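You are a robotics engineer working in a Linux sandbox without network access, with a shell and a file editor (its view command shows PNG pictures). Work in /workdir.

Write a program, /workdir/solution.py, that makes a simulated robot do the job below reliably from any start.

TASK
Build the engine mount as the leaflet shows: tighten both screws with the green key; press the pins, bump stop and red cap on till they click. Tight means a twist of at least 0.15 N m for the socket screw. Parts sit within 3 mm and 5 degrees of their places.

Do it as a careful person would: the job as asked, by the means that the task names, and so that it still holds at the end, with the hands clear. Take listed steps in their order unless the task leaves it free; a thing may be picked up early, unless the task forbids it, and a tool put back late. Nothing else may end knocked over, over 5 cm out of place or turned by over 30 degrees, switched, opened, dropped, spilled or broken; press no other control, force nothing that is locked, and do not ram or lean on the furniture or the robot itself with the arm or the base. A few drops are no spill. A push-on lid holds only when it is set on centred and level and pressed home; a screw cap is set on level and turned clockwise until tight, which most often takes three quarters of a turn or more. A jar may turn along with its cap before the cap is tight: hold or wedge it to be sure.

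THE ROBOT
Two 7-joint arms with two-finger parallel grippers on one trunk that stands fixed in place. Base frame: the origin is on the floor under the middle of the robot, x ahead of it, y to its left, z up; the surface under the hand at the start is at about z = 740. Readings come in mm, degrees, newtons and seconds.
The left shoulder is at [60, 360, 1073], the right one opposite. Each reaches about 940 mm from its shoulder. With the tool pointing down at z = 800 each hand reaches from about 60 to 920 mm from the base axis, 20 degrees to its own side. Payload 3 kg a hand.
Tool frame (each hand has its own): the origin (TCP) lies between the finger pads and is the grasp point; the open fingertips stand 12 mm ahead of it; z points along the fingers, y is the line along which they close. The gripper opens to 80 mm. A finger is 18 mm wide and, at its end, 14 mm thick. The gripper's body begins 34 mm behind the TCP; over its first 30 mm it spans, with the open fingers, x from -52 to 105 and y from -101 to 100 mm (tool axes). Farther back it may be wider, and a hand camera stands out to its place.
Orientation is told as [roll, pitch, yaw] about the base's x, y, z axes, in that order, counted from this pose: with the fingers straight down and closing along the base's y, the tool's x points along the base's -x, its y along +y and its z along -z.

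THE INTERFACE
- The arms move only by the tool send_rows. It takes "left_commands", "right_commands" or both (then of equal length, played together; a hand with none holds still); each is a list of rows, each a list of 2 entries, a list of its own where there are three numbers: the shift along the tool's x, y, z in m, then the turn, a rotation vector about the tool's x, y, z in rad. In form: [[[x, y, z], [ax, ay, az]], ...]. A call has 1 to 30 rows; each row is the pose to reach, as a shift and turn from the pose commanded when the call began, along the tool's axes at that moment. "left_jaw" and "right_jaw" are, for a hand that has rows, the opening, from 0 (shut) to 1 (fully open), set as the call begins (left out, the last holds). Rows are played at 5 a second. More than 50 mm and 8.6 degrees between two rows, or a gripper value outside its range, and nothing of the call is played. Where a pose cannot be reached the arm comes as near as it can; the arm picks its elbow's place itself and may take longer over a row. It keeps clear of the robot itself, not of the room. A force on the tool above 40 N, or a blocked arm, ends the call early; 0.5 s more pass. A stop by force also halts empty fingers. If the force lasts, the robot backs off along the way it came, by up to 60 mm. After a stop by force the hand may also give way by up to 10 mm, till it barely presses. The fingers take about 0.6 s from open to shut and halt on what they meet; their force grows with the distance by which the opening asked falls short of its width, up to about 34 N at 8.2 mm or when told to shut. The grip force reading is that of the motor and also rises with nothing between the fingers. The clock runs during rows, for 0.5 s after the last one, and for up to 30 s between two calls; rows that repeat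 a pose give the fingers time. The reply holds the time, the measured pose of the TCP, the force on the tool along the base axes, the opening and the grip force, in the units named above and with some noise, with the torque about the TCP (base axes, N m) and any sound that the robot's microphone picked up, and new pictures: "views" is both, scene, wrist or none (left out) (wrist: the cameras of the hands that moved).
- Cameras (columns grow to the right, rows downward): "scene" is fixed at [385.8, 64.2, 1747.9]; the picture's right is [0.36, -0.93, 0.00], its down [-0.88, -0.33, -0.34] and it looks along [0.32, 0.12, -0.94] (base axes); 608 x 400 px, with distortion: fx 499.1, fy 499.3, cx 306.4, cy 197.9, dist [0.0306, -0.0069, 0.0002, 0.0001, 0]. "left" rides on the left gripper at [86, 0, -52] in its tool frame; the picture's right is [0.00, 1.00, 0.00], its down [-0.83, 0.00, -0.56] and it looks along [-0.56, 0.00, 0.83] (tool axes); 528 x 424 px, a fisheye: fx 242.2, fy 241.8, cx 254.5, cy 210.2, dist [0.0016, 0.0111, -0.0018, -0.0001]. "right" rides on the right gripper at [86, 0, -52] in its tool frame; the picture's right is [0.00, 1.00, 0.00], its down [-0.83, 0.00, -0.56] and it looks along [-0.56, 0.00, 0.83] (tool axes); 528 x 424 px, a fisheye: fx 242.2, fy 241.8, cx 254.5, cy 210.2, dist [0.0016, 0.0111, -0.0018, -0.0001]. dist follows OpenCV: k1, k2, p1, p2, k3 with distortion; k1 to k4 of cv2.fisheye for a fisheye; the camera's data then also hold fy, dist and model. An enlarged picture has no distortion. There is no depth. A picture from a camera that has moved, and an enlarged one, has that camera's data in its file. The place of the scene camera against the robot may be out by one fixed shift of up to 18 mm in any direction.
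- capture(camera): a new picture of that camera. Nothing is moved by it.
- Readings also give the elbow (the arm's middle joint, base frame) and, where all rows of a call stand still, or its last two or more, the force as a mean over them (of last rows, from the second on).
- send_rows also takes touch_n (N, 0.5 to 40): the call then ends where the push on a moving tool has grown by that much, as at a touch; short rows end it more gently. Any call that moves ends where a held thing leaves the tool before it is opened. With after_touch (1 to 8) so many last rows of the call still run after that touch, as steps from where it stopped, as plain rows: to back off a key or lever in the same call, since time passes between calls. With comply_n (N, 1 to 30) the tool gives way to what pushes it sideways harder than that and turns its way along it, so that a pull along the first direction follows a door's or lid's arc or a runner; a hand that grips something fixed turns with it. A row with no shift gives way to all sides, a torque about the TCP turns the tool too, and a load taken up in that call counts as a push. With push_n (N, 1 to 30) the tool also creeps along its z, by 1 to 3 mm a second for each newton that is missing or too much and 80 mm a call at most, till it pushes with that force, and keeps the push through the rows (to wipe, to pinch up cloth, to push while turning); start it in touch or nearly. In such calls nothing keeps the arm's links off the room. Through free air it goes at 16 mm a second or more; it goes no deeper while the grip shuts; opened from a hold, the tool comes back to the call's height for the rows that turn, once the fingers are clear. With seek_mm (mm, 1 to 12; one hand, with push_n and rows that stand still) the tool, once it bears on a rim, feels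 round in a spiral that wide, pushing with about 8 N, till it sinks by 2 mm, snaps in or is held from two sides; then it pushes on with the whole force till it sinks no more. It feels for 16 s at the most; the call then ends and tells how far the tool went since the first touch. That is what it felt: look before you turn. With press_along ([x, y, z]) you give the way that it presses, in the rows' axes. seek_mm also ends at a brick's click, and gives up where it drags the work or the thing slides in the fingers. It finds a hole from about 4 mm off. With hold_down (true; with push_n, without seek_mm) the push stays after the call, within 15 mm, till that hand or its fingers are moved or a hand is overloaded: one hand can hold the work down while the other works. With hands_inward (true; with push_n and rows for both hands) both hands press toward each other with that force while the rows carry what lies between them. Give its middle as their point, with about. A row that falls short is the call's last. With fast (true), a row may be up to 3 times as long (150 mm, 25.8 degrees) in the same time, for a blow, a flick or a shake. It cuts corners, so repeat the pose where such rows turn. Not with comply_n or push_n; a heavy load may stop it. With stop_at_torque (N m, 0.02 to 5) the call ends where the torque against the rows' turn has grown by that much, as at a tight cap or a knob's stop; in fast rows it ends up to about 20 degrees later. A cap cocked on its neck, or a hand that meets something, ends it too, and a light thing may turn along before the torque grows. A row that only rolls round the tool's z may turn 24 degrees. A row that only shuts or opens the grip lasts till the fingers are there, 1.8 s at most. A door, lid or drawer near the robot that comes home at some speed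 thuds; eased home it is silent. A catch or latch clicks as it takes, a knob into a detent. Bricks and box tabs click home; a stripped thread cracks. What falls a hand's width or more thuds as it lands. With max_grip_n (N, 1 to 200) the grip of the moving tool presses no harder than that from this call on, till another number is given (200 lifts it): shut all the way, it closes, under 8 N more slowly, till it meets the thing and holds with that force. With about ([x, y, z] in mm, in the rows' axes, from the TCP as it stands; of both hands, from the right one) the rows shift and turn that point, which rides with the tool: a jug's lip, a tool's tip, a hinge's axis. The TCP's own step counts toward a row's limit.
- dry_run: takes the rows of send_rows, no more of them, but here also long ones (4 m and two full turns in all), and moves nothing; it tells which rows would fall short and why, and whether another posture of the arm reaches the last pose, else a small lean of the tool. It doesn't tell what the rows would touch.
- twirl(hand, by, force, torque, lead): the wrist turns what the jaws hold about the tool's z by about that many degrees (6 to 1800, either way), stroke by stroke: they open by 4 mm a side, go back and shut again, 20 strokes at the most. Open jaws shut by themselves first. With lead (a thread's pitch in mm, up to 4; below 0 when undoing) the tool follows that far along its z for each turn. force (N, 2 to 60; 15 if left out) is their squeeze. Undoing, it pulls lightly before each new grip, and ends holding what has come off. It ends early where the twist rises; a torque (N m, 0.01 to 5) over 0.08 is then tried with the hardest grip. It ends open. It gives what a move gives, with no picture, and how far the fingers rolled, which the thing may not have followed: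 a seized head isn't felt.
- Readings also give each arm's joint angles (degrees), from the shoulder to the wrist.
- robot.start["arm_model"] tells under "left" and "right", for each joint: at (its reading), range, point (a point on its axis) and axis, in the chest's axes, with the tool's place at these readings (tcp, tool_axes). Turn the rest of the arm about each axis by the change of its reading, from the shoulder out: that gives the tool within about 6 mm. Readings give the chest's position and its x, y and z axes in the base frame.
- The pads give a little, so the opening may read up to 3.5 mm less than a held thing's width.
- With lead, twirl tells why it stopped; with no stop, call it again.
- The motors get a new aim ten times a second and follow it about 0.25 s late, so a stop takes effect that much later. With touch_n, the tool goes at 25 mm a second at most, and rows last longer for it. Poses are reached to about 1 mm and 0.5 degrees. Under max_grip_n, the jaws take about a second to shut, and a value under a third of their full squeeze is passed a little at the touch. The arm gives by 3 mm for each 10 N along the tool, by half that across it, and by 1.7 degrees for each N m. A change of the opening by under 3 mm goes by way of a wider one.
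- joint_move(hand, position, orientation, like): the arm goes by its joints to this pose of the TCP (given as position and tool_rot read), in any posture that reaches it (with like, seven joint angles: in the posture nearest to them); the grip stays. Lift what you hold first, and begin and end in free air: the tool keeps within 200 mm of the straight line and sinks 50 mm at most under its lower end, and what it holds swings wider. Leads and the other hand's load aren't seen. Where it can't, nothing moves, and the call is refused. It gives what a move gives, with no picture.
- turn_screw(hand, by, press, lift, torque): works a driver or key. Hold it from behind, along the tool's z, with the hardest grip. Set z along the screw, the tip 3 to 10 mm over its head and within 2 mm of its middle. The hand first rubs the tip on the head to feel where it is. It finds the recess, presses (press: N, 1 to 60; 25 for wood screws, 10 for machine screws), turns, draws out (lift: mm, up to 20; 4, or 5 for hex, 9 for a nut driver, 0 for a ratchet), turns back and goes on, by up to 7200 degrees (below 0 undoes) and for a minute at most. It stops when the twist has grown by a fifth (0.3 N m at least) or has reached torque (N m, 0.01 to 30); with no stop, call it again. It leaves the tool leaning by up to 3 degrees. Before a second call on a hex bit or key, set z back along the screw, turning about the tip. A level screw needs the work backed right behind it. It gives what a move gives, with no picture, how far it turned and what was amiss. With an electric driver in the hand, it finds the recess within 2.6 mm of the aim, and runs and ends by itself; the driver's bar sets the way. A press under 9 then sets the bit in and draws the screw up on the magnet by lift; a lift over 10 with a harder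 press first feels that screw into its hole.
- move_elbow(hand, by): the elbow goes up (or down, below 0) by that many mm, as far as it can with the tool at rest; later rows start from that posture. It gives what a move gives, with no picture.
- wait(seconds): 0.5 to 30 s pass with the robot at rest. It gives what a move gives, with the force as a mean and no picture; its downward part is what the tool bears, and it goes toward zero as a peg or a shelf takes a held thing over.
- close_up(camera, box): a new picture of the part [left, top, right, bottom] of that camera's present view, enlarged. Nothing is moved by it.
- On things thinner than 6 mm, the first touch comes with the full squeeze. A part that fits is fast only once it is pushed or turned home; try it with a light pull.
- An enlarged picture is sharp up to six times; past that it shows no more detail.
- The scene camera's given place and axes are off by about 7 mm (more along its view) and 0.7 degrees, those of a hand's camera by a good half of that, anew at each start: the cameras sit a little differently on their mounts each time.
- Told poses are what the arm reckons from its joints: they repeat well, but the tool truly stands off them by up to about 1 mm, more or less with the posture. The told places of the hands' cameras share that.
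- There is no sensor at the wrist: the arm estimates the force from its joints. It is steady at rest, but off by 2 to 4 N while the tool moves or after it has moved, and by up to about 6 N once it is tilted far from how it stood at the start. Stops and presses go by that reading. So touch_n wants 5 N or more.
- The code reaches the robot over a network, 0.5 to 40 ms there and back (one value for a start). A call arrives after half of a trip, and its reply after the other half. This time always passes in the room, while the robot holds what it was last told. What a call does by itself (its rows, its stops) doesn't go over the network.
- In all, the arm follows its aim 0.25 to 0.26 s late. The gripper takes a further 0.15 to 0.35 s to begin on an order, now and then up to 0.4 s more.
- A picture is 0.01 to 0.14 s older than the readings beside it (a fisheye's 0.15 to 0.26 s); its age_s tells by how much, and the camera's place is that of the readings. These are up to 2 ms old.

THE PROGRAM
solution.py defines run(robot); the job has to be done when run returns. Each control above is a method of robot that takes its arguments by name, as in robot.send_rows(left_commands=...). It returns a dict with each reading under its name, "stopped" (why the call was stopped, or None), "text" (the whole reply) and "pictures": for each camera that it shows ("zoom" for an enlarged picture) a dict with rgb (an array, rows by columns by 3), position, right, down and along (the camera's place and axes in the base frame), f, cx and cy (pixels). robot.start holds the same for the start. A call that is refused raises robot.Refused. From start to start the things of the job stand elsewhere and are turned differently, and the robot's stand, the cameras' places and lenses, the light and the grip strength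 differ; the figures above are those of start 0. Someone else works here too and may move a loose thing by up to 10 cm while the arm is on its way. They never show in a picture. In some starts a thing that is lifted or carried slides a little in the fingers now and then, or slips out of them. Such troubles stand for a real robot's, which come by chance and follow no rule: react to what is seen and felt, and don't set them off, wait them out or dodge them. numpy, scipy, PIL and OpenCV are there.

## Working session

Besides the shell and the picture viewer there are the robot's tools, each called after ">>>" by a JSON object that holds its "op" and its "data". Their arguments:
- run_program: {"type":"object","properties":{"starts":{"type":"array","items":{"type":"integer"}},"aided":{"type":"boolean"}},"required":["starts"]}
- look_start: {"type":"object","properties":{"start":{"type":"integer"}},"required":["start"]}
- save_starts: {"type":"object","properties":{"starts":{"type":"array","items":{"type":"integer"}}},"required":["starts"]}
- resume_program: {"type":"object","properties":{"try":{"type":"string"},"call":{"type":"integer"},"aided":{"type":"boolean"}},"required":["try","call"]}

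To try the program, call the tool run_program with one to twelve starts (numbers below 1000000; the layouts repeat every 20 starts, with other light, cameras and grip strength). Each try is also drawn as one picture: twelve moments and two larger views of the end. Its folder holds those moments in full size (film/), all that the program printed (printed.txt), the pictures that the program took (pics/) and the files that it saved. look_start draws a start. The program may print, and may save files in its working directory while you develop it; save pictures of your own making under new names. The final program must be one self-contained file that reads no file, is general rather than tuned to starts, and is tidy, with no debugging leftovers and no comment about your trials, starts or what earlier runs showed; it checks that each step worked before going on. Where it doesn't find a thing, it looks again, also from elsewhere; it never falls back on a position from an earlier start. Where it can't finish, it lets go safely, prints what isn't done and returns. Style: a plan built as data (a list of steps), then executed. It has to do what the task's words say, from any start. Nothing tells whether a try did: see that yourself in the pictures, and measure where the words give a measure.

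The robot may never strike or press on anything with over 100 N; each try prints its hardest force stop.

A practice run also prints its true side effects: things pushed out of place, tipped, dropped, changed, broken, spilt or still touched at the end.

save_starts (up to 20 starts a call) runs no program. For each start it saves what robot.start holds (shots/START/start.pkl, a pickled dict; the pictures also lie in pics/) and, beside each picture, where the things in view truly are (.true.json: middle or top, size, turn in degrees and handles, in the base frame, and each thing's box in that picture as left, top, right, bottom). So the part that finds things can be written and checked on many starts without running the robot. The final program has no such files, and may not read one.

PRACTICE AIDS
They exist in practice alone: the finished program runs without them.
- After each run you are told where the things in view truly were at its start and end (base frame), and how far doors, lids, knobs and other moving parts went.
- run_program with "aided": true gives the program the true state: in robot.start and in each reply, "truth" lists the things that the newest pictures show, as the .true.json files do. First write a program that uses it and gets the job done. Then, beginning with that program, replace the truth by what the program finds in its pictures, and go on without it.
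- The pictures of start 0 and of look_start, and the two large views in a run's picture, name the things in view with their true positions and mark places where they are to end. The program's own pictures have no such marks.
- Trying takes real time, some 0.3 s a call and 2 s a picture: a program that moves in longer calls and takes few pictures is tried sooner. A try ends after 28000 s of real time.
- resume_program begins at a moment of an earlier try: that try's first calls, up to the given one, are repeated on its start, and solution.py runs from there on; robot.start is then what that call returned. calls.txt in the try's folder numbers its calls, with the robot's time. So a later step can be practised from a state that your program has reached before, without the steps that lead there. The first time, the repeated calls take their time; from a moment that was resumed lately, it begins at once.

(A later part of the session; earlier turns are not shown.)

```bash
cd /workdir && cat src/10_geometry.py src/20_pictures.py
```

```text
import itertools
from dataclasses import dataclass, field, replace
from functools import cached_property

import cv2
import numpy as np
from scipy import ndimage
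from scipy.optimize import least_squares
from scipy.spatial.transform import Rotation

UP = np.array([0.0, 0.0, 1.0])
TABLE = 740.0
SHOULDER = {"left": np.array([60.0, 360.0, 1073.0]), "right": np.array([60.0, -360.0, 1073.0])}


class Trouble(Exception):
    """A step did not work out."""


# ---------------------------------------------------------------- geometry

def unit(v):
    return v / np.linalg.norm(v, axis=-1, keepdims=True)


def dot(a, b):
    return (a * b).sum(-1)


def wrap(angle, period=360.0):
    return (angle + period / 2) % period - period / 2


def bearing(v):
    return np.degrees(np.arctan2(v[..., 1], v[..., 0]))


def spin(degrees):
    """The rotation about the vertical."""
    return Rotation.from_euler("z", degrees, degrees=True).as_matrix()


def turned(rotvec):
    return Rotation.from_rotvec(rotvec, degrees=True).as_matrix()


def rotation_vector(matrix):
    return Rotation.from_matrix(matrix).as_rotvec(degrees=True)


def at_height(point, z):
    return np.array([point[0], point[1], z], float)


@dataclass
class Pose:
    position: np.ndarray
    axes: np.ndarray = field(default_factory=lambda: np.eye(3))

    def outward(self, points):
        return self.position + np.asarray(points, float) @ self.axes.T

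    def inward(self, points):
        return (np.asarray(points, float) - self.position) @ self.axes

    def carrying(self, inner):
        """A pose given in this frame, in the frame around it."""
        return Pose(self.outward(inner.position), self.axes @ inner.axes)

    def relative(self, outer):
        """A pose given in the frame around this one, in this frame."""
        return Pose(self.inward(outer.position), self.axes.T @ outer.axes)

    def changed(self, change):
        return self.carrying(Pose(change[:3], turned(change[3:])))

    def spun(self, degrees):
        return Pose(self.position, self.axes @ spin(degrees))

    def at(self, point):
        """The pose of a point of this frame."""
        return Pose(self.outward(point), self.axes)

    @property
    def yaw(self):
        return float(bearing(self.axes[:, 0]))

    @property
    def tilt(self):
        return float(np.degrees(np.arccos(np.clip(self.axes[2, 2], -1, 1))))


def tool_axes(heading, lean):
    """Tool axes (columns) with level jaws: the camera lies toward the heading, and the fingers lean that way."""
    heading, lean = np.broadcast_arrays(np.radians(heading), np.radians(lean))
    way = np.stack([np.cos(heading), np.sin(heading), np.zeros_like(heading)], -1)
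    cos, sin = np.cos(lean)[..., None], np.sin(lean)[..., None]
    x, z = way * cos + UP * sin, way * sin - UP * cos
    return np.stack([x, np.cross(z, x), z], -1)


def posture(side, tcp, heading, lean):
    """The wrist's distance from the shoulder and the joint angles, with the elbow at its highest."""
    upper, fore, wrist_offset, tool_length = 326.6, 392.8, 88.0, 207.0
    tcp, heading = np.asarray(tcp, float), np.asarray(heading, float)
    if side == "left":
        tcp, heading = tcp * [1, -1, 1], 360 - heading
    axes = tool_axes(heading, lean)
    x, z = axes[..., 0], axes[..., 2]
    flange = tcp - SHOULDER["right"] - tool_length * z
    forearm, out = unit(flange * [1, 1, 0]) + 0.3 * UP, 0.0
    for _ in range(12):
        out = unit(out + 2 * (forearm - dot(forearm, z)[..., None] * z))
        wrist = flange - wrist_offset * out
        span = np.linalg.norm(wrist, axis=-1)
        radial, rise = unit(wrist * [1, 1, 0]), np.arcsin(wrist[..., 2] / span)
        at_wrist = np.arccos(np.clip((span ** 2 + fore ** 2 - upper ** 2) / (2 * span * fore), -1, 1))
        slope = rise - at_wrist - np.radians(12.1)
        forearm = radial * np.cos(slope)[..., None] + UP * np.sin(slope)[..., None]
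    at_shoulder = np.arccos(np.clip((span ** 2 + upper ** 2 - fore ** 2) / (2 * span * upper), -1, 1))
    elbow_axis, wrist_axis = np.cross(UP, radial), np.cross(out, z)
    q1 = bearing(radial)
    q2 = 75.4 - np.degrees(rise + at_shoulder)
    q4 = 90 - np.degrees(slope) - q2
    q5 = np.degrees(np.arctan2(dot(np.cross(elbow_axis, wrist_axis), forearm), dot(elbow_axis, wrist_axis)))
    q6 = np.degrees(np.arctan2(dot(forearm, out), dot(forearm, z)))
    q7 = np.degrees(np.arctan2(dot(np.cross(x, out), z), -dot(out, x)))
    q7 = q1 + 180 - heading + wrap(q7 - (q1 + 180 - heading))
    return span, np.stack([q1, q2, 0 * q1, q4, q5, q6, q7], -1)


def ease(side, tcp, heading, lean):
    """How well the arm takes a pose: below 0 not at all, from 2 on with room to spare."""
    span, q = posture(side, tcp, heading, lean)
    return np.minimum.reduce([(714 - span) / 8, (q[..., 5] - 2) / 10, (q[..., 6] + 205) / 10,
                              (115 - q[..., 6]) / 10, (130 - np.abs(q[..., 4])) / 20, np.full_like(span, 3.0)])


def route(side, start, goal, loaded):
    """The easiest sweep about the shoulder between two (x, y, z, heading, lean); a loaded hand keeps its lean."""
    def polar(stance):
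        offset = stance[:3] - SHOULDER[side]
        return np.array([np.hypot(*offset[:2]), bearing(offset), stance[2], stance[3] - bearing(offset), stance[4]])

    first, last = polar(np.asarray(start, float)), polar(np.asarray(goal, float))
    corners = [np.linspace(first, last, 4)]
    for reach in (first[0], last[0], *range(560, 830, 30)):
        for lean in (first[4], last[4]) + (() if loaded else (0, 10, -10)):
            corners.append(np.linspace(first, last, 4))
            corners[-1][1:3, 0], corners[-1][1:3, 3], corners[-1][1:3, 4] = reach, (first[3], last[3]), lean
    corners = np.array(corners)
    shares = np.linspace(0, 1, 13)[1:, None]
    paths = np.concatenate([corners[:, [i]] + shares * (corners[:, [i + 1]] - corners[:, [i]]) for i in range(3)], 1)
    reach, angle, z, heading, lean = np.moveaxis(paths, -1, 0)
    x, y = SHOULDER[side][:2, None, None] + reach * [np.cos(np.radians(angle)), np.sin(np.radians(angle))]
    eases = np.minimum(ease(side, np.stack([x, y, z], -1), heading + angle, lean), 1.5)
    detour = np.abs(np.diff(corners, axis=1)).sum(1) @ [0.0005, 0, 0, 0, 0.002]
    best = int(np.argmax(eases.min(1) + 0.3 * eases.mean(1) - detour))
    return np.stack([x, y, z, heading + angle, lean], -1)[best]


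# ---------------------------------------------------------------- pictures

# The logarithms of red and of blue over green, less those of the table top.
PALETTE = {"table": (0, 0), "grey": (0.11, 0.10), "yellow": (0.28, -0.4), "red": (1.1, 0), "orange": (1.05, -0.65),
           "green": (-0.65, -0.4), "blue": (-0.7, 0.95)}


def tint(rgb):
    levels = np.log(cv2.GaussianBlur(rgb, (0, 0), 1.2) + 6)
    return levels[..., [0, 2]] - levels[..., [1]]


class Picture:
    """A picture with its camera.

    mount corrects the camera's told place (a shift and a turn in its own axes); blocks are boxes that hide things;
    table_tint is how this camera renders the table top.
    """

    def __init__(self, data, mount=(0, 0, 0, 0, 0, 0), blocks=(), table_tint=None):
        self.data, self.blocks, self.table_tint, self.gradients = data, list(blocks), table_tint, {}
        self.rgb = np.asarray(data["rgb"], np.float32)
        told = np.column_stack([data["right"], data["down"], data["along"]])
        self.position = np.asarray(data["position"], float) + told @ mount[:3]
        self.axes = told @ turned(mount[3:])

    def project(self, points):
        data = self.data
        local = (np.asarray(points, float) - self.position) @ self.axes
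        if data.get("model") == "fisheye":
            off_axis = np.hypot(local[..., 0], local[..., 1]) + 1e-9
            angle = np.arctan2(off_axis, local[..., 2])
            bent = angle * (1 + sum(k * angle ** (2 * i + 2) for i, k in enumerate(data["dist"])))
            flat = local[..., :2] * (bent / off_axis)[..., None]
        else:
            flat = local[..., :2] / np.maximum(local[..., 2:], 1e-3)
        return flat * [data["f"], data.get("fy", data["f"])] + [data["cx"], data["cy"]]

    def covers(self, pixels, border=2):
        rows, columns = self.rgb.shape[:2]
        return np.all((pixels >= border) & (pixels <= [columns - 1 - border, rows - 1 - border]), axis=-1)

    def sees(self, points, blocks=()):
        seen = self.covers(self.project(points), 4)
        for pose, low, high in [*self.blocks, *blocks]:
            eye = pose.inward(self.position)
            way = (pose.inward(points[seen]) - eye + 1e-9).T
            first, second = (low - eye)[:, None] / way, (high - eye)[:, None] / way
            enters, leaves = np.minimum(first, second).max(0), np.maximum(first, second).min(0)
            seen[seen] = ~((enters < leaves) & (enters < 1) & (leaves > 0))
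        return seen

    def sample(self, pixels, image=None):
        """The image's values at these pixels (rows by columns by 2)."""
        image = self.rgb if image is None else image
        return cv2.remap(image, pixels.astype(np.float32), None, cv2.INTER_LINEAR, borderMode=cv2.BORDER_REPLICATE)

    @cached_property
    def colours(self):
        """For each pixel, the number of the nearest colour in the palette."""
        shades = np.array(list(PALETTE.values()), np.float32)
        return (((tint(self.rgb) - self.table_tint)[..., None, :] - shades) ** 2).sum(-1).argmin(-1)

    def shows(self, colour, points):
        """How much of that colour the picture has at these points (rows by columns by 3)."""
        return self.sample(self.project(points), np.float32(self.colours == list(PALETTE).index(colour)))

    def contrast(self, pixels, normals, signs, blur):
        """The step across each edge point, in grey levels; a sign tells on which side it must be brighter."""
        blur = round(max(blur, 0.8) * 4) / 4
        if blur not in self.gradients:
            soft = cv2.GaussianBlur(self.rgb, (0, 0), blur)
            self.gradients[blur] = [cv2.Sobel(soft, -1, *order) * blur * 2.5 / 8 for order in ((1, 0), (0, 1))]
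        by_column, by_row = (self.sample(pixels, image) for image in self.gradients[blur])
        across = by_column * normals[..., :1] + by_row * normals[..., 1:]
        along = by_row * normals[..., :1] - by_column * normals[..., 1:]
        step = np.where(signs == 0, np.sqrt((across ** 2).mean(-1)), signs * across.mean(-1))
        return np.maximum(step - 0.5 * np.sqrt((along ** 2).mean(-1)), 0)


# ---------------------------------------------------------------- fitting edge models to pictures
# A shape is a function of the eye's place that gives its visible edge points: rows of (point, tangent, sign).
# Outlines run anticlockwise as seen; sign +1 means brighter outside, -1 brighter inside, 0 either.

def circle(centre, radius, sign=0, toward=None, spread=90):
    """A level circle, or the arc of it that lies toward a point."""
    middle, spread = (0, 180) if toward is None else (bearing(toward - np.asarray(centre, float)), spread)
    count = max(6, int((24 + 3 * radius) * spread / 180))
    angle = np.radians(middle + spread * (2 * np.arange(count) + 1 - count) / count)
    cos, sin, zero = np.cos(angle), np.sin(angle), np.zeros(count)
    return np.column_stack([centre + radius * np.stack([cos, sin, zero], 1), -sin, cos, zero, zero + sign])


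def line(start, end, sign=0, pitch=2.0):
    start, end = np.asarray(start, float), np.asarray(end, float)
    count = max(3, int(np.linalg.norm(end - start) / pitch))
    points = start + (end - start) * ((np.arange(count) + 0.5) / count)[:, None]
    return np.column_stack([points, np.tile([*unit(end - start), sign], (count, 1))])


def rectangle(low, high, z, sign=0, pitch=2.0):
    corners = [(low[0], low[1], z), (high[0], low[1], z), (high[0], high[1], z), (low[0], high[1], z)]
    return np.vstack([line(a, b, sign, pitch) for a, b in zip(corners, corners[1:] + corners[:1])])


def outline(profile, eye, sign=0, pitch=1.0):
    """The silhouette of a convex turned body, given by the (radius, height) corners of its profile."""
    angle = np.linspace(0, 2 * np.pi, 72, endpoint=False)
    rims = [np.column_stack([r * np.cos(angle), r * np.sin(angle), 0 * angle + z]) for r, z in profile]
    return silhouette(np.vstack(rims), eye, sign, pitch)


def silhouette(points, eye, sign=0, pitch=1.0):
    """The silhouette of the convex body round these points."""
    toward = unit(eye - points.mean(0))
    right = unit(np.cross(UP, toward) + [1e-6, 0, 0])
    flat = (points - eye) @ np.column_stack([right, np.cross(toward, right)]) / ((eye - points) @ toward)[:, None]
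    hull = points[cv2.convexHull(flat.astype(np.float32), returnPoints=False).ravel()]
    hull = np.vstack([hull, hull[:1]])
    steps = np.diff(hull, axis=0)
    run = np.concatenate([[0], np.cumsum(np.linalg.norm(steps - np.outer(steps @ toward, toward), axis=1))])
    ticks = np.arange(pitch / 2, run[-1], pitch)
    return np.column_stack([*(np.interp(ticks, run, column) for column in hull.T),
                            unit(steps[np.searchsorted(run, ticks) - 1]), 0 * ticks + sign])


def behind_cylinder(edges, eye, radius, low, high, centre=(0, 0)):
    """Which edge points an upright cylinder hides."""
    shares = np.linspace(0.003, 0.45, 60)[:, None, None]
    on_the_way = edges[:, :3] + (eye - edges[:, :3]) * shares
    inside = np.linalg.norm(on_the_way[..., :2] - centre, axis=-1) < radius
    return (inside & (on_the_way[..., 2] > low) & (on_the_way[..., 2] < high)).any(0)


def edge_pixels(picture, pose, edges):
    pixels = picture.project(pose.outward(edges[:, :3]))
    tangents = unit(picture.project(pose.outward(edges[:, :3] + 0.01 * edges[:, 3:6])) - pixels)
    return pixels, tangents[:, ::-1] * [-1, 1]


def visible_edges(shape, picture, pose):
    edges = shape(pose.inward(picture.position))
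    return edges[picture.sees(pose.outward(edges[:, :3]))]


def pixel_size(picture, point):
    """Millimetres to a pixel at this point."""
    return 1 / np.linalg.norm(picture.project(point + picture.axes[:, 0]) - picture.project(point))


def search(shape, picture, poses, shifts, step=1.0):
    """The best of these poses, each shifted by these vectors."""
    blur = 0.6 * step / pixel_size(picture, poses[0].position)
    best = (0.0, poses[len(poses) // 2])
    for trial in poses:
        edges = visible_edges(shape, picture, trial)
        if len(edges) < 8:
            continue
        normals = edge_pixels(picture, trial, edges)[1]
        pixels = picture.project(trial.outward(edges[:, :3]) + shifts[:, None])
        contrast = picture.contrast(pixels, normals, edges[:, 6], blur)
        scores = (contrast / (contrast + 12)).mean(1)
        if scores.max() > best[0]:
            best = (scores.max(), Pose(trial.position + shifts[scores.argmax()], trial.axes))
    return best[1]


def grid(ranges, step, axes=np.eye(3)):
    """Shifts within these ranges along these axes."""
    ticks = [np.arange(-int(reach / step), int(reach / step) + 1) * step for reach in ranges]
    return np.stack(np.meshgrid(*ticks), -1).reshape(-1, 3) @ axes.T


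def nearest_edges(picture, pose, edges, reach):
    """Where each edge point shows in the picture, its normal there, and how clear it is (0 to 1)."""
    pixels, normals = edge_pixels(picture, pose, edges)
    offsets = np.arange(-np.ceil(reach) - 1, np.ceil(reach) + 1.1, 0.5)
    contrast = picture.contrast(pixels[:, None] + normals[:, None] * offsets[:, None], normals[:, None],
                                edges[:, 6:], 1.0)
    before, here, after = contrast[:, :-2], contrast[:, 1:-1], contrast[:, 2:]
    worth = np.where((here > before) & (here >= after), here / (here + 25), 0) / (1 + (offsets[1:-1] / reach) ** 2)
    row, peak = np.arange(len(edges)), worth.argmax(1)
    before, here, after = before[row, peak], here[row, peak], after[row, peak]
    offset = offsets[1:-1][peak] + 0.25 * (after - before) / np.maximum(2 * here - before - after, 1e-3)
    clarity = np.where(worth[row, peak] > 0, here ** 2 / (here ** 2 + 8 ** 2), 0)
    return pixels + normals * offset[:, None], normals, clarity


def refine(shape, pictures, pose, doubt, reach=1.0, prior=None):
    """Draws a pose onto the edges near it.

    doubt is how far it may lie from the prior (mm along, degrees about the prior's axes). Gives the pose and the
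    share of its edge points that the pictures confirm.
    """
    prior, doubt = prior or pose, np.maximum(doubt, 1e-3)
    change = np.concatenate([prior.inward(pose.position), rotation_vector(prior.axes.T @ pose.axes)])
    confirmed = 0.0
    for share in (1, 1, 0.6, 0.4, 0.3, 0.3):
        pose = prior.changed(change)
        normal, pull, hits = np.diag(doubt ** -2.0), -change * doubt ** -2.0, []
        for picture in pictures:
            edges = visible_edges(shape, picture, pose)
            if len(edges) < 8:
                continue
            window = max(share * reach / pixel_size(picture, pose.position), 1.5)
            found, normals, clarity = nearest_edges(picture, pose, edges, window)
            pixels = picture.project(pose.outward(edges[:, :3]))
            slopes = np.column_stack([
                dot(picture.project(prior.changed(change + nudge).outward(edges[:, :3])) - pixels, normals) / 0.01
                for nudge in 0.01 * np.eye(6)])
            gaps = dot(found - pixels, normals)
            weights = clarity / (1 + (2 * gaps / window) ** 2) ** 2
            normal += slopes.T @ (slopes * weights[:, None])
            pull += slopes.T @ (gaps * weights)
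            hits.append(clarity * (np.abs(gaps) < 0.7 * window))
        if not hits:
            return pose, 0.0
        change, confirmed = change + np.linalg.solve(normal, pull), np.concatenate(hits).mean()
    return prior.changed(change), confirmed
```

```bash
cd /workdir && cat src/30_shapes.py src/40_hand.py
```

```text
# ---------------------------------------------------------------- the things
# Each thing has its origin in the middle of the face that it rests on; x runs across a long thing, y along it.

POSTS = np.array([[0, 45, 0], [0, -45, 0]], float)
POST_TOP = 72.0
BOLTS = np.array([[x, y, 13.3] for x in (-43, 43) for y in (-106, 106)], float)
TRAY_HOLES = np.array([[x, y, 16] for x in (-24, 24) for y in (-44, 0, 44)], float)
PIN_HOLES = np.array([[-53, 48, 13], [-53, -48, 13]], float)
STOP_HOLE = np.array([-53, 16, 13], float)
STUD = np.array([-53, -18, 13], float)
STAND_TOP = 28.0
HANDLE = 87.0


def round_shape(radius, sign=0):
    return lambda eye: circle((0, 0, 0), radius, sign)


def fixture_shape(eye):
    return np.vstack([circle(bolt, 2.2, 1) for bolt in BOLTS])


def finger_shape(eye):
    """The faces of the shut fingers' pads that the hand's camera sees, in the tool's frame."""
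    return np.vstack([line((8.8, -8.25, -4), (8.8, -8.25, 9), pitch=0.5), line((8.8, 8.25, -4), (8.8, 8.25, 9), pitch=0.5)])


def tray_shape(eye):
    return rectangle((-40, -60), (40, 60), 16)


def stand_shape(eye):
    return rectangle((-16, -16), (16, 16), STAND_TOP, pitch=1.0)


def post_shape(eye):
    return np.vstack([circle((0, 0, 0), 6.0), circle((0, 0, 0), 4.25)])


def stud_shape(eye):
    return circle((0, 0, 0), 3.5)


def ring_shape(eye):
    return np.vstack([outline([(19, 0), (20, 1), (20, 9), (19, 10)], eye, 1), circle((0, 0, 10), 8.3)])


def bush_shape(eye):
    rim = outline([(13.1, 0), (14, 0.9), (14, 31.1), (13.1, 32)], eye, pitch=1.5)
    return np.vstack([circle((0, 0, 32), 12.7, 1), circle((0, 0, 32), 9.2, -1), rim[rim[:, 2] < 30]])


def arm_shape(eye):
    deck = [line((-71, -60, 13), (-22, -60, 13)), line((-22, 60, 13), (-71, 60, 13)), line((-71, 60, 13), (-71, -60, 13))]
    deck = np.vstack(deck + [circle(hole, 5.1) for hole in (*PIN_HOLES, STOP_HOLE)])
    for post in POSTS:
        deck = deck[~behind_cylinder(deck, eye, 22.5, 0, 32, post[:2])]
    return np.vstack([deck] + [circle(post + 32 * UP, radius) for post in POSTS for radius in (16, 21)])


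def plate_shape(eye):
    corners = np.array(list(itertools.product((-19, 19), (-66, 66), (0, 5))), float)
    return np.vstack([silhouette(corners, eye, pitch=2.0)] + [circle(post + 5 * UP, 5.2) for post in POSTS])


def pegged(profile, length, eye, sign, pitch):
    """The silhouette of a turned body with a peg under it."""
    radius = profile[0][0]
    body, peg = outline(profile, eye, sign, pitch), outline([(3.3, -length), (4, 0.7 - length), (4, 0)], eye, sign, pitch)
    return np.vstack([body[~behind_cylinder(body, 2 * body[:, :3] - eye, 4, -length, 0)],
                      peg[~behind_cylinder(peg, eye, radius + 0.2, -0.2, 8)]])


def hole_shape(eye):
    return np.vstack([circle((0, 0, 0), 5.2), circle((0, 0, -1), 4.2)])


def screw_shape(eye):
    return np.vstack([pegged([(6.5, 0), (6.5, 7.6), (6.1, 8)], 12, eye, 1, 0.5), circle((0, 0, 8), 3.7, 1, eye, 60)])


def socket_shape(eye):
    """The six edges of a screw's socket, with a corner toward x."""
    side = [np.array([3.15, y, 4.3 + np.hypot(3.15, y)]) for y in np.linspace(-1.7, 1.7, 4)]
    return np.vstack([line(spin(angle) @ start, spin(angle) @ end, 1)
                      for angle in range(30, 360, 60) for start, end in zip(side, side[1:])])


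def pin_shape(eye):
    return np.vstack([pegged([(6.5, 0), (6.5, 12.7), (3, 19)], 10, eye, 0, 0.7), circle((0, 0, 19), 3.0)])


def stop_shape(eye):
    return pegged([(13, 0), (13, 10.5), (9, 18.7), (5, 20.8)], 10, eye, 0, 1.0)


def cap_shape(eye):
    return outline([(7, 0), (7.5, 0.5), (7.5, 18.2), (5, 21)], eye, 0, 0.7)


def key_shape(eye):
    corners = np.array(list(itertools.product((-6, 6), (-32, 32), (HANDLE - 6, HANDLE + 6))))
    rounding = 3 * unit(np.array(list(itertools.product((-1, -0.4, 0, 0.4, 1), repeat=3))) + 1e-9)
    hexagon = [(3.35 * np.sin(angle), 3.35 * np.cos(angle)) for angle in np.radians(range(0, 360, 60))]
    shaft = silhouette(np.array([(*corner, z) for corner in hexagon for z in (0, HANDLE)]), eye, 1, 0.7)
    shaft = shaft[~behind_cylinder(shaft, eye, 14, HANDLE - 10, HANDLE + 10) & (shaft[:, 2] < HANDLE - 12)]
    return np.vstack([silhouette((corners[:, None] + rounding).reshape(-1, 3), eye, 0, 1.5), shaft])


@dataclass
class Body:
    """An upright prism: a rectangle of these half sizes, grown by a radius. Its top's colour helps to find it."""
    top: float
    half: tuple = (0, 0)
    radius: float = 0
    centre: tuple = (0, 0)
    colour: str = None
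    hole: float = 0
    low: float = 0

    def distance(self, points):
        beyond = np.abs(points[..., :2] - self.centre) - self.half
        return np.linalg.norm(np.maximum(beyond, 0), axis=-1) + np.minimum(beyond.max(-1), 0) - self.radius


@dataclass(frozen=True)
class Grip:
    """The width between the fingers, the fingertips' height above the thing's origin, and the heading against its x."""
    width: float
    tip: float
    turn: float = 0
    drawback: float = 0
    place: tuple = (0, 0)

    def point(self, lean):
        """Where the TCP is in the thing's frame."""
        return np.array([*self.place, self.tip + 12 * np.cos(np.radians(lean)) + 8.8 * abs(np.sin(np.radians(lean)))])


def arm_grips():
    """By the web, or round one of the eyes."""
    grips = [Grip(20, 15.5, turn) for turn in (90, 270)]
    for way, (turn, drawback, back), half_turn in itertools.product((1, -1), ((55, 0.3, 3), (70, 0.4, 0), (90, 0.5, 0)), (0, 180)):
        place = np.array([0, -45, 0]) - back * spin(turn)[:, 0]
        grips.append(Grip(44, 15.5, (way * turn + half_turn) % 360, drawback, (place[0], way * place[1])))
    return tuple(grips)


@dataclass(eq=False)
class Kind:
    """period is the turn after which it looks the same (0 if it is round); peg is how far it reaches below its origin."""
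    name: str
    shape: object
    bodies: list
    period: int = 0
    grips: tuple = ()
    peg: float = 0
    leans: range = range(-10, 50, 5)

    @property
    def height(self):
        return max(body.top for body in self.bodies)

    @property
    def radius(self):
        return max(np.linalg.norm(np.abs(body.centre) + body.half) + body.radius for body in self.bodies)


FIXTURE = Kind("fixture", fixture_shape, [
    Body(12, (52, 115)), Body(20, (42, 85)), Body(20, (22, 97)),
    *(Body(12, (4, 112), centre=(x, 0), colour="blue") for x in (-47, 47)),
    *(Body(12, (48, 7), centre=(0, y), colour="blue") for y in (-106, 106)),
    *(Body(POST_TOP, radius=7, centre=post[:2]) for post in POSTS)], 180)
TRAY = Kind("tray", tray_shape, [Body(16, (40, 60), colour="grey"), Body(6, (12, 82))], 180)
STAND = Kind("key stand", stand_shape, [Body(STAND_TOP, (16, 16)), Body(6, (12, 38))], 180)
KEY = Kind("key", key_shape, [Body(96, (6, 32), 3, colour="green", low=78), Body(78, radius=3.5)], 180,
           (Grip(70, 72.5), Grip(70, 72.5, 180)), leans=range(-40, -15, 5))
RING = Kind("ring", ring_shape, [Body(10, radius=20, colour="grey", hole=8)], 0, (Grip(40, 2),))
BUSH = Kind("bush", bush_shape, [Body(32, radius=14, colour="grey", hole=7)], 0, (Grip(28, 14), Grip(28, 22, 0, 0.3)))
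ARM = Kind("cast arm", arm_shape, [
    *(Body(32, radius=22, centre=post[:2], colour="grey", hole=15) for post in POSTS), Body(28, (10, 24)),
    Body(13, (24.5, 60), centre=(-46.5, 0), colour="grey"), Body(13, (12, 30), centre=(-20, 0)),
    Body(29, radius=4, centre=STUD[:2])], 360, arm_grips(), leans=range(-35, 50, 5))
PLATE = Kind("plate", plate_shape, [Body(5, (19, 66), colour="yellow"), Body(17, (7, 20))], 180,
             (Grip(40, 7), Grip(14, 7, 90), Grip(40, 7, 180), Grip(14, 7, 270)))
SCREW = Kind("screw", screw_shape, [Body(8, radius=6.5)], 0, (Grip(13, 1.8),), 12)
PIN = Kind("pin", pin_shape, [Body(19, radius=6.5)], 0, (Grip(13, 3),), 10)
STOP = Kind("bump stop", stop_shape, [Body(15, radius=13, colour="orange"), Body(21, radius=9)], 0, (Grip(26, 2),), 10)
CAP = Kind("cap", cap_shape, [Body(15, radius=7.5, colour="red"), Body(21, radius=7.5)], 0,
           (Grip(15, 6), Grip(15, 11, 0, 0.3)))


@dataclass(eq=False)
class Thing:
    kind: Kind
    pose: Pose

    def clearance(self, points):
        """How far these points keep from it; a gap above it counts threefold."""
        local = self.pose.inward(points)
        return np.min([np.maximum(body.distance(local), 3 * (local[..., 2] - body.top))
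                       for body in self.kind.bodies], axis=0)

    def blocks(self, margin=0.0):
        """Its bodies as boxes."""
        spans = [(body, np.add(body.half, body.radius + margin)) for body in self.kind.bodies]
        return [(self.pose, np.append(body.centre - span, body.low - margin), np.append(body.centre + span, body.top + margin))
                for body, span in spans]

    def frame(self, margin):
        """The corners of the box round it."""
        return np.vstack([pose.outward(list(itertools.product(*zip(low, high)))) for pose, low, high in self.blocks(margin)])


# ---------------------------------------------------------------- the hands

class Hand:
    """One arm with its gripper and camera."""

    def __init__(self, robot, side):
        self.robot, self.side, self.reply = robot, side, robot.start
        self.aim, self.aim_axes = self.tcp, self.axes
        self.heading = 180 + wrap(bearing(self.axes[:, 0]) - 180)
        self.lean = np.degrees(np.arcsin(self.axes[2, 0]))
        self.mount, self.finger_offset, self.table_tint = np.zeros(6), np.zeros(3), None
        self.load = self.held = None
        first = Picture(robot.start["pictures"][side])
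        self.lens = first.data
        self.camera_place = (first.position - self.tcp) @ self.axes
        self.camera_axes = self.axes.T @ first.axes

    def reading(self, name):
        return np.array(self.reply[f"{self.side}_{name}"], float)

    @property
    def tcp(self):
        return self.reading("position")

    @property
    def axes(self):
        return Rotation.from_euler("xyz", self.reading("tool_rot"), degrees=True).as_matrix() @ np.diag([-1.0, 1, -1])

    @property
    def tool(self):
        return Pose(self.tcp, self.axes)

    @property
    def stance(self):
        return np.array([*self.aim, self.heading, self.lean])

    @property
    def width(self):
        return float(self.reading("width"))

    @property
    def force(self):
        return self.reading("contact_force")

    def play(self, poses, opening=None, **options):
        """Sends (tcp, axes) as rows; tells whether something stopped them."""
        for first in range(0, len(poses), 30):
            batch = poses[first:first + 30]
            rows = [[((tcp - self.aim) @ self.aim_axes / 1000).tolist(),
                     np.radians(rotation_vector(self.aim_axes.T @ axes)).tolist()] for tcp, axes in batch]
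            call = {f"{self.side}_commands": rows, **options}
            if opening is not None:
                call[f"{self.side}_jaw"] = float(np.clip(opening / 80, 0, 1))
            self.reply = self.robot.send_rows(**call)
            if self.reply["stopped"]:
                self.take_up(batch)
                return True
            self.aim, self.aim_axes = batch[-1]
        return False

    def take_up(self, poses):
        """Reckons the commanded pose after these rows were stopped."""
        if "on the row's line" in self.reply["stopped"]:
            poses = [(self.aim, self.aim_axes), *poses]
            shares = np.linspace(0, 1, 21)
            between = [(tcp + share * (next_tcp - tcp), axes @ turned(share * rotation_vector(axes.T @ next_axes)))
                       for (tcp, axes), (next_tcp, next_axes) in zip(poses, poses[1:]) for share in shares]
            tcp, axes = self.tcp, self.axes
            self.aim, self.aim_axes = min(between, key=lambda pose: np.linalg.norm(pose[0] - tcp)
                                          + 2 * np.linalg.norm(rotation_vector(pose[1].T @ axes)))
        else:
            self.aim, self.aim_axes = self.tcp - self.axes @ ((self.force @ self.axes) * [0.15, 0.15, 0.3]), self.axes

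    def recentre(self, share=0.4):
        """In free air: draws the reckoned command toward the measured pose, so that errors don't add up."""
        self.aim = self.aim + share * (self.tcp - self.aim)
        self.aim_axes = self.aim_axes @ turned(share * rotation_vector(self.aim_axes.T @ self.axes))

    def follow(self, path, step=40.0, turn=7.0, rest=1, **options):
        """Goes along a path of (x, y, z, heading, lean) at so many mm and degrees a row."""
        path = np.vstack([self.stance, path])
        gaps = np.diff(path, axis=0)
        rows = np.maximum(np.linalg.norm(gaps[:, :3], axis=1) / step, np.linalg.norm(gaps[:, 3:], axis=1) / turn)
        clock = np.concatenate([[0], np.cumsum(rows + 1e-6)])
        ticks = np.linspace(0, clock[-1], int(np.ceil(clock[-1])) + 1)[1:]
        points = np.column_stack([np.interp(ticks, clock, column) for column in path.T])
        poses = [(point[:3], tool_axes(*point[3:])) for point in points]
        stopped = self.play(poses + poses[-1:] * rest, **options)
        self.heading, self.lean = path[-1, 3:]
        if stopped:
            self.heading += wrap(bearing(self.aim_axes[:, 0]) - self.heading)
            self.lean = np.degrees(np.arcsin(self.aim_axes[2, 0]))
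        return stopped

    def move(self, tcp, heading=None, lean=None, **options):
        heading = self.heading if heading is None else heading
        lean = self.lean if lean is None else lean
        return self.follow([[*tcp, heading, lean]], **options)

    def grip(self, opening, rows=4, **options):
        self.play([(self.aim, self.aim_axes)] * rows, opening=opening, **options)

    def look(self, points, blocks=()):
        """An enlarged picture of the hand's camera that holds these points."""
        lens = dict(self.lens, position=self.tcp + self.axes @ self.camera_place)
        lens["right"], lens["down"], lens["along"] = (self.axes @ self.camera_axes).T
        pixels = Picture(lens, self.mount).project(points).reshape(-1, 2)
        size = np.array(self.lens["rgb"].shape[1::-1])
        middle = (pixels.min(0) + pixels.max(0)) / 2
        half = np.maximum(np.ptp(pixels, axis=0) / 2, 30)
        low, high = np.clip(middle - half, 0, size - 30), np.clip(middle + half, 30, size)
        reply = self.robot.close_up(camera=self.side, box=[int(v) for v in (*low, *high)])
        data = dict(reply["pictures"]["zoom"], position=lens["position"])
        return Picture(data, self.mount, [*self.blocks(), *blocks], self.table_tint)

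    def blocks(self):
        """The fingers and the palm as boxes, a little enlarged."""
        tool, half = self.tool.at(self.finger_offset), self.width / 2
        boxes = [((-10, half - 1.2, -7), (10, half + 15, 12.5)), ((-11.5, half + 7, -34), (11.5, half + 26, -5)),
                 ((-20, 0, -100), (20, 103, -32))]
        return [(tool, *np.sort(np.array(box) * [1, way, 1], axis=0)) for box in boxes for way in (1, -1)]
```

```bash
cd /workdir && cat src/45_plan.py src/50_survey.py dev/devtools.py
```

```text
# ---------------------------------------------------------------- choosing how to hold things

HEADINGS = np.arange(-90.0, 480.0, 10.0)


def hand_points(opening):
    """Points on the hand's underside, in the tool's frame."""
    half = opening / 2
    finger = [(x, half + y, z) for x in (-8.8, -4.4, 0, 4.4, 8.8) for z, back in ((12, 14), (3, 14.5), (-6, 15))
              for y in np.linspace(0, back, 4)]
    finger += [(x, half + y, z) for x in (-10, -5, 0, 5, 10) for y, z in ((18, -11), (22, -17), (26, -22))]
    palm = [(x, y, z) for x, z in ((0, -34), (9, -34), (19, -34), (25, -42), (31, -50), (32, -65), (32, -85))
            for y in np.arange(2, 104, 5)]
    box = [(x, y, z) for x, z in ((-28, -41), (-36, -41), (-44, -41), (-53, -41), (-53, -55), (-53, -70), (-53, -85))
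           for y in (2, 8, 14, 21)]
    camera = [(x, y, z) for x, z in ((42, -62), (54, -60), (66, -57), (76, -52), (87, -46), (97, -56), (106, -68))
              for y in (3, 9, 16)]
    wrist = [(55 * np.cos(angle), 55 * np.sin(angle), z) for angle in np.linspace(0.1, 3.0, 12) for z in (-100, -130)]
    one_side = np.array(finger + palm + [(-x, y, z) for x, y, z in palm if x] + box + camera + wrist)
    return np.vstack([one_side, one_side * [1, -1, 1]])


def travel_height(kind, grip, lean):
    """The TCP's height at which a held thing passes over all others."""
    return TABLE + 110 + max(grip.point(lean)[2] + kind.peg, 30)


@dataclass
class Bench:
    """What stands on the table."""
    things: list
    clutter: np.ndarray = None
    bare: np.ndarray = None

    def clearance(self, points, without=()):
        """How far these points keep from everything; a gap above something counts threefold."""
        room = 3 * (points[..., 2] - TABLE - self.clutter[cell_of(points)])
        for thing in self.things:
            if thing not in without:
                near = ((np.linalg.norm(points[..., :2] - thing.pose.position[:2], axis=-1) < thing.kind.radius + 15)
                        & (points[..., 2] < thing.pose.position[2] + thing.kind.height + 5))
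                room[near] = np.minimum(room[near], thing.clearance(points[near]))
        return room


@dataclass
class Stance:
    """A way to hold a thing at a place, and its worth: from 0 (barely possible) to 1 (with room to spare)."""
    side: str
    lean: float
    grip: Grip
    heading: float
    worth: float


def stances(bench, kind, pose, play, without=(), period=360):
    """For each hand, lean and grip, the best heading to hold this kind at this pose, with so much play a finger."""
    best = {}
    for lean, grip in itertools.product(kind.leans, kind.grips):
        headings = pose.yaw + grip.turn + period * np.arange(-4, 5) if kind.period else HEADINGS
        tcp = pose.outward(grip.point(lean))
        column = np.linspace(tcp, at_height(tcp, travel_height(kind, grip, lean)), 3)[:, None]
        for side, shoulder in SHOULDER.items():
            comfort = ease(side, column, headings, lean).min(0)
            within = (comfort > 0.2) & (tcp[1] * np.sign(shoulder[1]) > -260)
            if not within.any():
                continue
            points = tcp + hand_points(grip.width + 2 * play) @ tool_axes(headings[within], lean).transpose(0, 2, 1)
            room = np.where(Thing(kind, pose).clearance(points).min(1) > 1.5, bench.clearance(points, without).min(1), 0)
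            merits = np.array([np.minimum((comfort[within] - 0.2) / 1.6, 1), np.minimum((room - 1.5) / 4.5, 1)])
            worth = np.where(merits.min(0) > 0, 0.7 * merits.min(0) + 0.3 * merits.mean(0), 0)
            liking = worth + 0.01 * comfort[within] + 0.002 * np.minimum(room, 15)
            if worth.max() > 0:
                chosen = liking.argmax()
                best[side, lean, grip] = Stance(side, lean, grip, headings[within][chosen], worth[chosen])
    return best


def best_transfer(picks, places):
    """The worth of the best pair of stances with the same hand, lean and grip, and that pair."""
    pairs = [(picks[key], places[key]) for key in picks if key in places]
    rated = [(min(pick.worth, place.worth) + 0.2 * (pick.worth + place.worth) - 0.006 * abs(pick.lean - 20)
              - pick.grip.drawback, pick, place) for pick, place in pairs]
    return max(rated, key=lambda entry: entry[0], default=(-1, None, None))


# ---------------------------------------------------------------- finding things on the table

CELL = 1.5
CELLS = np.stack(np.meshgrid(np.arange(530, 1010, CELL), np.arange(-690, 690, CELL), [TABLE], indexing="ij"), -1)[:, :, 0]


def cell_of(points):
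    """Row and column of the table's cell under each point."""
    index = np.round((points[..., :2] - CELLS[0, 0, :2]) / CELL).astype(int)
    return tuple(np.moveaxis(np.clip(index, 0, np.array(CELLS.shape[:2]) - 1), -1, 0))


def colour_map(pictures, colour, height):
    """For each cell, the share of the pictures that show this colour at this height above it."""
    points = CELLS + height * UP
    seen = [picture.sees(points) for picture in pictures]
    shown = sum(picture.shows(colour, points) * mask for picture, mask in zip(pictures, seen))
    return np.float32(shown / np.maximum(sum(seen), 1))


def candidates(kind, pictures, least, base=0.0):
    """Poses at which the pictures have the colours of this kind, with other colours round it; the best first."""
    reach = int((kind.radius + 10) / CELL)
    offsets = CELL * np.stack(np.mgrid[-reach:reach + 1, -reach:reach + 1], -1)
    layers = {}
    for body in kind.bodies:
        if body.colour:
            layers.setdefault((body.colour, base + body.top), []).append(body)
    maps = {layer: colour_map(pictures, *layer) for layer in layers}
    best, best_yaw = np.zeros(CELLS.shape[:2]), np.zeros(CELLS.shape[:2])
    for yaw in range(0, max(kind.period, 1), 5):
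        local = offsets @ spin(yaw)[:2, :2]
        gap = np.min([body.distance(local) for body in kind.bodies], axis=0)
        score = 0
        for layer, bodies in layers.items():
            inside = np.any([(body.distance(local) < -0.5) & (np.linalg.norm(local - body.centre, axis=-1) >= body.hole)
                             for body in bodies], axis=0)
            around = (gap > 2) & (np.min([body.distance(local) for body in bodies], axis=0) < 8)
            score += cv2.filter2D(maps[layer], -1, inside / inside.sum() - around / around.sum()) / len(layers)
        best_yaw[score > best] = yaw
        best = np.maximum(best, score)
    poses = []
    while best.max() > least and len(poses) < 12:
        cell = np.unravel_index(best.argmax(), best.shape)
        poses.append((Pose(CELLS[cell] + base * UP, spin(wrap(best_yaw[cell], kind.period or 360))), best[cell]))
        best[np.linalg.norm(CELLS - CELLS[cell], axis=-1) < max(kind.radius, 15)] = 0
    return poses


def fit_standing(kind, pictures, pose, reach=3.0):
    """The pose of an upright thing near this one, at the same height, and the share of its edges that show."""
    nearest = min(pictures, key=lambda picture: (not picture.sees(pose.position[None])[0],
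                                                 np.linalg.norm(picture.position - pose.position)))
    turns = np.arange(-4.5, 5, 1.5) if kind.period else (0,)
    step = max(0.6, pixel_size(nearest, pose.position))
    pose = search(kind.shape, nearest, [pose.spun(turn) for turn in turns], grid([reach, reach, 0], step), 1.3 * step)
    return refine(kind.shape, pictures, pose, [3, 3, 0, 0, 0, 3 if kind.period else 0], 2 * step)


def clutter_map(pictures, things):
    """Heights of what stands on the table besides these things, and where the bare table shows.

    Its height is not known: it counts as 50 mm high, or as a board that leans back if it runs out of view.
    """
    blocks = [block for thing in things for block in thing.blocks(4)]
    seen = [picture.sees(CELLS, blocks) for picture in pictures]
    bare = np.any([mask & (picture.shows("table", CELLS) > 0.5) for picture, mask in zip(pictures, seen)], axis=0)
    taken = ndimage.binary_opening(np.any(seen, axis=0) & ~bare, iterations=2)
    taken &= np.logical_or.accumulate(ndimage.binary_opening(bare, iterations=5), axis=0)
    board = np.logical_and.accumulate(~ndimage.binary_opening(bare, iterations=3)[::-1], axis=0)[::-1]
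    board &= np.logical_or.accumulate(board & taken, axis=0)
    heights = np.where(board, 1.7 * CELL * np.cumsum(board, axis=0), 50 * taken)
    return ndimage.maximum_filter(heights, 5), bare


def fit_camera(pictures, fixture):
    """The correction of a camera's mount with which the fixture's bolts agree in all its pictures."""
    marks = []
    for picture in pictures:
        if picture.sees(fixture.outward(BOLTS)).all():
            poses = [fixture.spun(turn) for turn in (-1.5, 0, 1.5)]
            pose = search(fixture_shape, picture, poses, grid([18, 18, 9], 1.5), 1.5)
            for bolt in BOLTS:
                head = search(round_shape(2.2, 1), picture, [pose.at(bolt)], grid([4, 4, 0], 0.5), 0.7)
                head, share = refine(round_shape(2.2, 1), [picture], head, [2, 2, 0, 0, 0, 0], 0.8)
                if share > 0.7:
                    marks.append((dict(picture.data, rgb=[]), bolt, picture.project(head.position)))
    if len(marks) < 14:
        raise Trouble("the fixture's bolts don't show")

    def misses(guess):
        pose = fixture.changed(np.array([*guess[6:8], 0, 0, 0, guess[8]]))
        gaps = [Picture(data, guess[:6]).project(pose.outward(bolt)) - pixel for data, bolt, pixel in marks]
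        return np.concatenate([*gaps, 0.5 * guess[3:6]])

    best = least_squares(misses, np.zeros(9), loss="cauchy", f_scale=0.7)
    note("camera", len(marks), best.x, np.median(np.abs(best.fun)))
    return best.x[:6]


import pickle, time
np.set_printoptions(precision=2, suppress=True, linewidth=200)
def rep(h, tag=''):
    L=h.reply
    extra={k:v for k,v in L.items() if k not in('text','pictures','time_s','truth','chest position','chest axes') and not k.startswith(('left_','right_')) and v and 'allow' not in k}
    print(f"{tag} {h.side[0]} t={L['time_s']} p={h.tcp} e={np.round(h.tcp-h.aim,1)} r={np.round(Rotation.from_matrix(h.axes@h.aim_axes.T).as_rotvec(degrees=True),1)} F={h.force} M={h.reading('moment')} w={h.width} g={h.reading('finger_force')} q={np.round(h.reading('joint angles')).astype(int)}",extra or '')
def go(h,p,c,t,**kw):
    return h.follow(route(h.side,[*h.aim,h.heading,h.lean],[*p,c,t],False),**kw)
def things(r):
    t=r['truth']
    return t['things'] if isinstance(t,dict) else t
def cube(p,r): return np.array(p)+np.array(list(itertools.product([-1,1],repeat=3)))*r
def snap(pic,name,shape=None,pose=None,gain=1.3):
    im=np.clip(pic.rgb[:,:,::-1]*gain,0,255).astype(np.uint8).copy()
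    if shape is not None:
        e=visible_edges(shape,pic,pose)
        for u,v in pic.project(pose.outward(e[:,:3])): cv2.circle(im,(int(u*16),int(v*16)),12,(0,0,255),-1,cv2.LINE_AA,4)
    cv2.imwrite(name+'.png',im)
import os, sys, io, traceback
LOG=[]; SHOWN=[0]; NCALL=[0]
def fmt(a):
    if isinstance(a,(float,np.floating)): return f'{a:.2f}'
    if isinstance(a,Stance): return f'<{a.side[0]} c{a.heading:.0f} t{a.lean} w{a.grip.width} tip{a.grip.tip} turn{a.grip.turn} {a.worth:.2f}>'
    return str(a)
def note(*a,show=None,hand=None,text=False,bench=None):
    s=' '.join(fmt(x) for x in a)
    if show is not None:
        SHOWN[0]+=1; n=f'v{SHOWN[0]:03d}_{a[0].replace(" ","_")}'; snap(show[0],n,*show[1:]); s+=f' #{SHOWN[0]}'
    if hand is not None:
        L=hand.reply; extra={k:v for k,v in L.items() if k not in('text','pictures','time_s','truth','chest position','chest axes','stopped') and not k.startswith(('left_','right_')) and v and 'allow' not in k}
        s+=f" | p={hand.tcp} F={hand.force} M={hand.reading('moment')} w={hand.width} q={np.round(hand.reading('joint angles')).astype(int)} "+' '.join(f'{k[:30]}: {str(v)[:(400 if text else 40)]}' for k,v in extra.items())
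    if bench is not None:
        im=np.dstack([np.clip(bench.clutter*2,0,255),bench.bare*90,np.max([t.clearance(CELLS)<=0 for t in bench.things],axis=0)*255]).astype(np.uint8)
        SHOWN[0]+=1; cv2.imwrite(f'v{SHOWN[0]:03d}_map.png',im[::-1,::-1])
    open('log.txt','a').write(f'[{NCALL[0]}] '+s+'\n')
class Counted:
    def __init__(s,r): s.r=r; s.start=r.start; s.Refused=r.Refused
    def __getattr__(s,n):
        f=getattr(s.r,n)
        def g(**k):
            NCALL[0]+=1; r=f(**k)
            for key in r:
                if ('sound' in key or 'hear' in key) and r[key]: note('SOUND',key,r[key])
            return r
        return g
KINDS={k.name:k for k in (FIXTURE,TRAY,STAND,KEY,RING,BUSH,ARM,PLATE,SCREW,PIN,STOP,CAP)}
def save(job,name):
    def plain(o,memo):
        if isinstance(o,Kind): return ('@kind',o.name)
        if isinstance(o,Counted): return ('@robot',)
        if type(o).__name__ in ('Job','Hand','Thing','Pose','Bench','Grip','Stance'):
            if id(o) not in memo:
                memo[id(o)]=m=['@obj',type(o).__name__,None]; m[2]={k:plain(v,memo) for k,v in o.__dict__.items()}
            return memo[id(o)]
        if isinstance(o,dict): return {k:plain(v,memo) for k,v in o.items() if k!='pictures'}
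        if isinstance(o,list): return [plain(v,memo) for v in o]
        return o
    pickle.dump((plain(job,{}),NCALL[0]),open(name,'wb'))
def restore(name,robot):
    memo={}
    def real(o):
        if isinstance(o,tuple) and len(o) and isinstance(o[0],str) and o[0]=='@kind': return KINDS[o[1]]
        if isinstance(o,tuple) and len(o) and isinstance(o[0],str) and o[0]=='@robot': return robot
        if isinstance(o,list) and len(o) and isinstance(o[0],str) and o[0]=='@obj':
            if id(o) not in memo:
                memo[id(o)]=x=object.__new__(globals()[o[1]]); x.__dict__.update({k:real(v) for k,v in o[2].items()})
            return memo[id(o)]
        if isinstance(o,dict): return {k:real(v) for k,v in o.items()}
        if isinstance(o,list): return [real(v) for v in o]
        return o
    j,NCALL[0]=pickle.load(open(name,'rb')); return real(j)
def steps(job,first=0,last=99):
    for i,(name,action,args) in list(enumerate(PLAN))[first:last]:
        if i: save(job,f'state{i}.pkl')
        note('== STEP',i,name)
        for attempt in range(2):
            try: action(job,*args); break
            except Trouble as e:
                note('TROUBLE',e)
                if any(h.load for h in job.hands.values()) or attempt: return
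                job.survey()
    save(job,f'state{i+1}.pkl'); note('== END')
```

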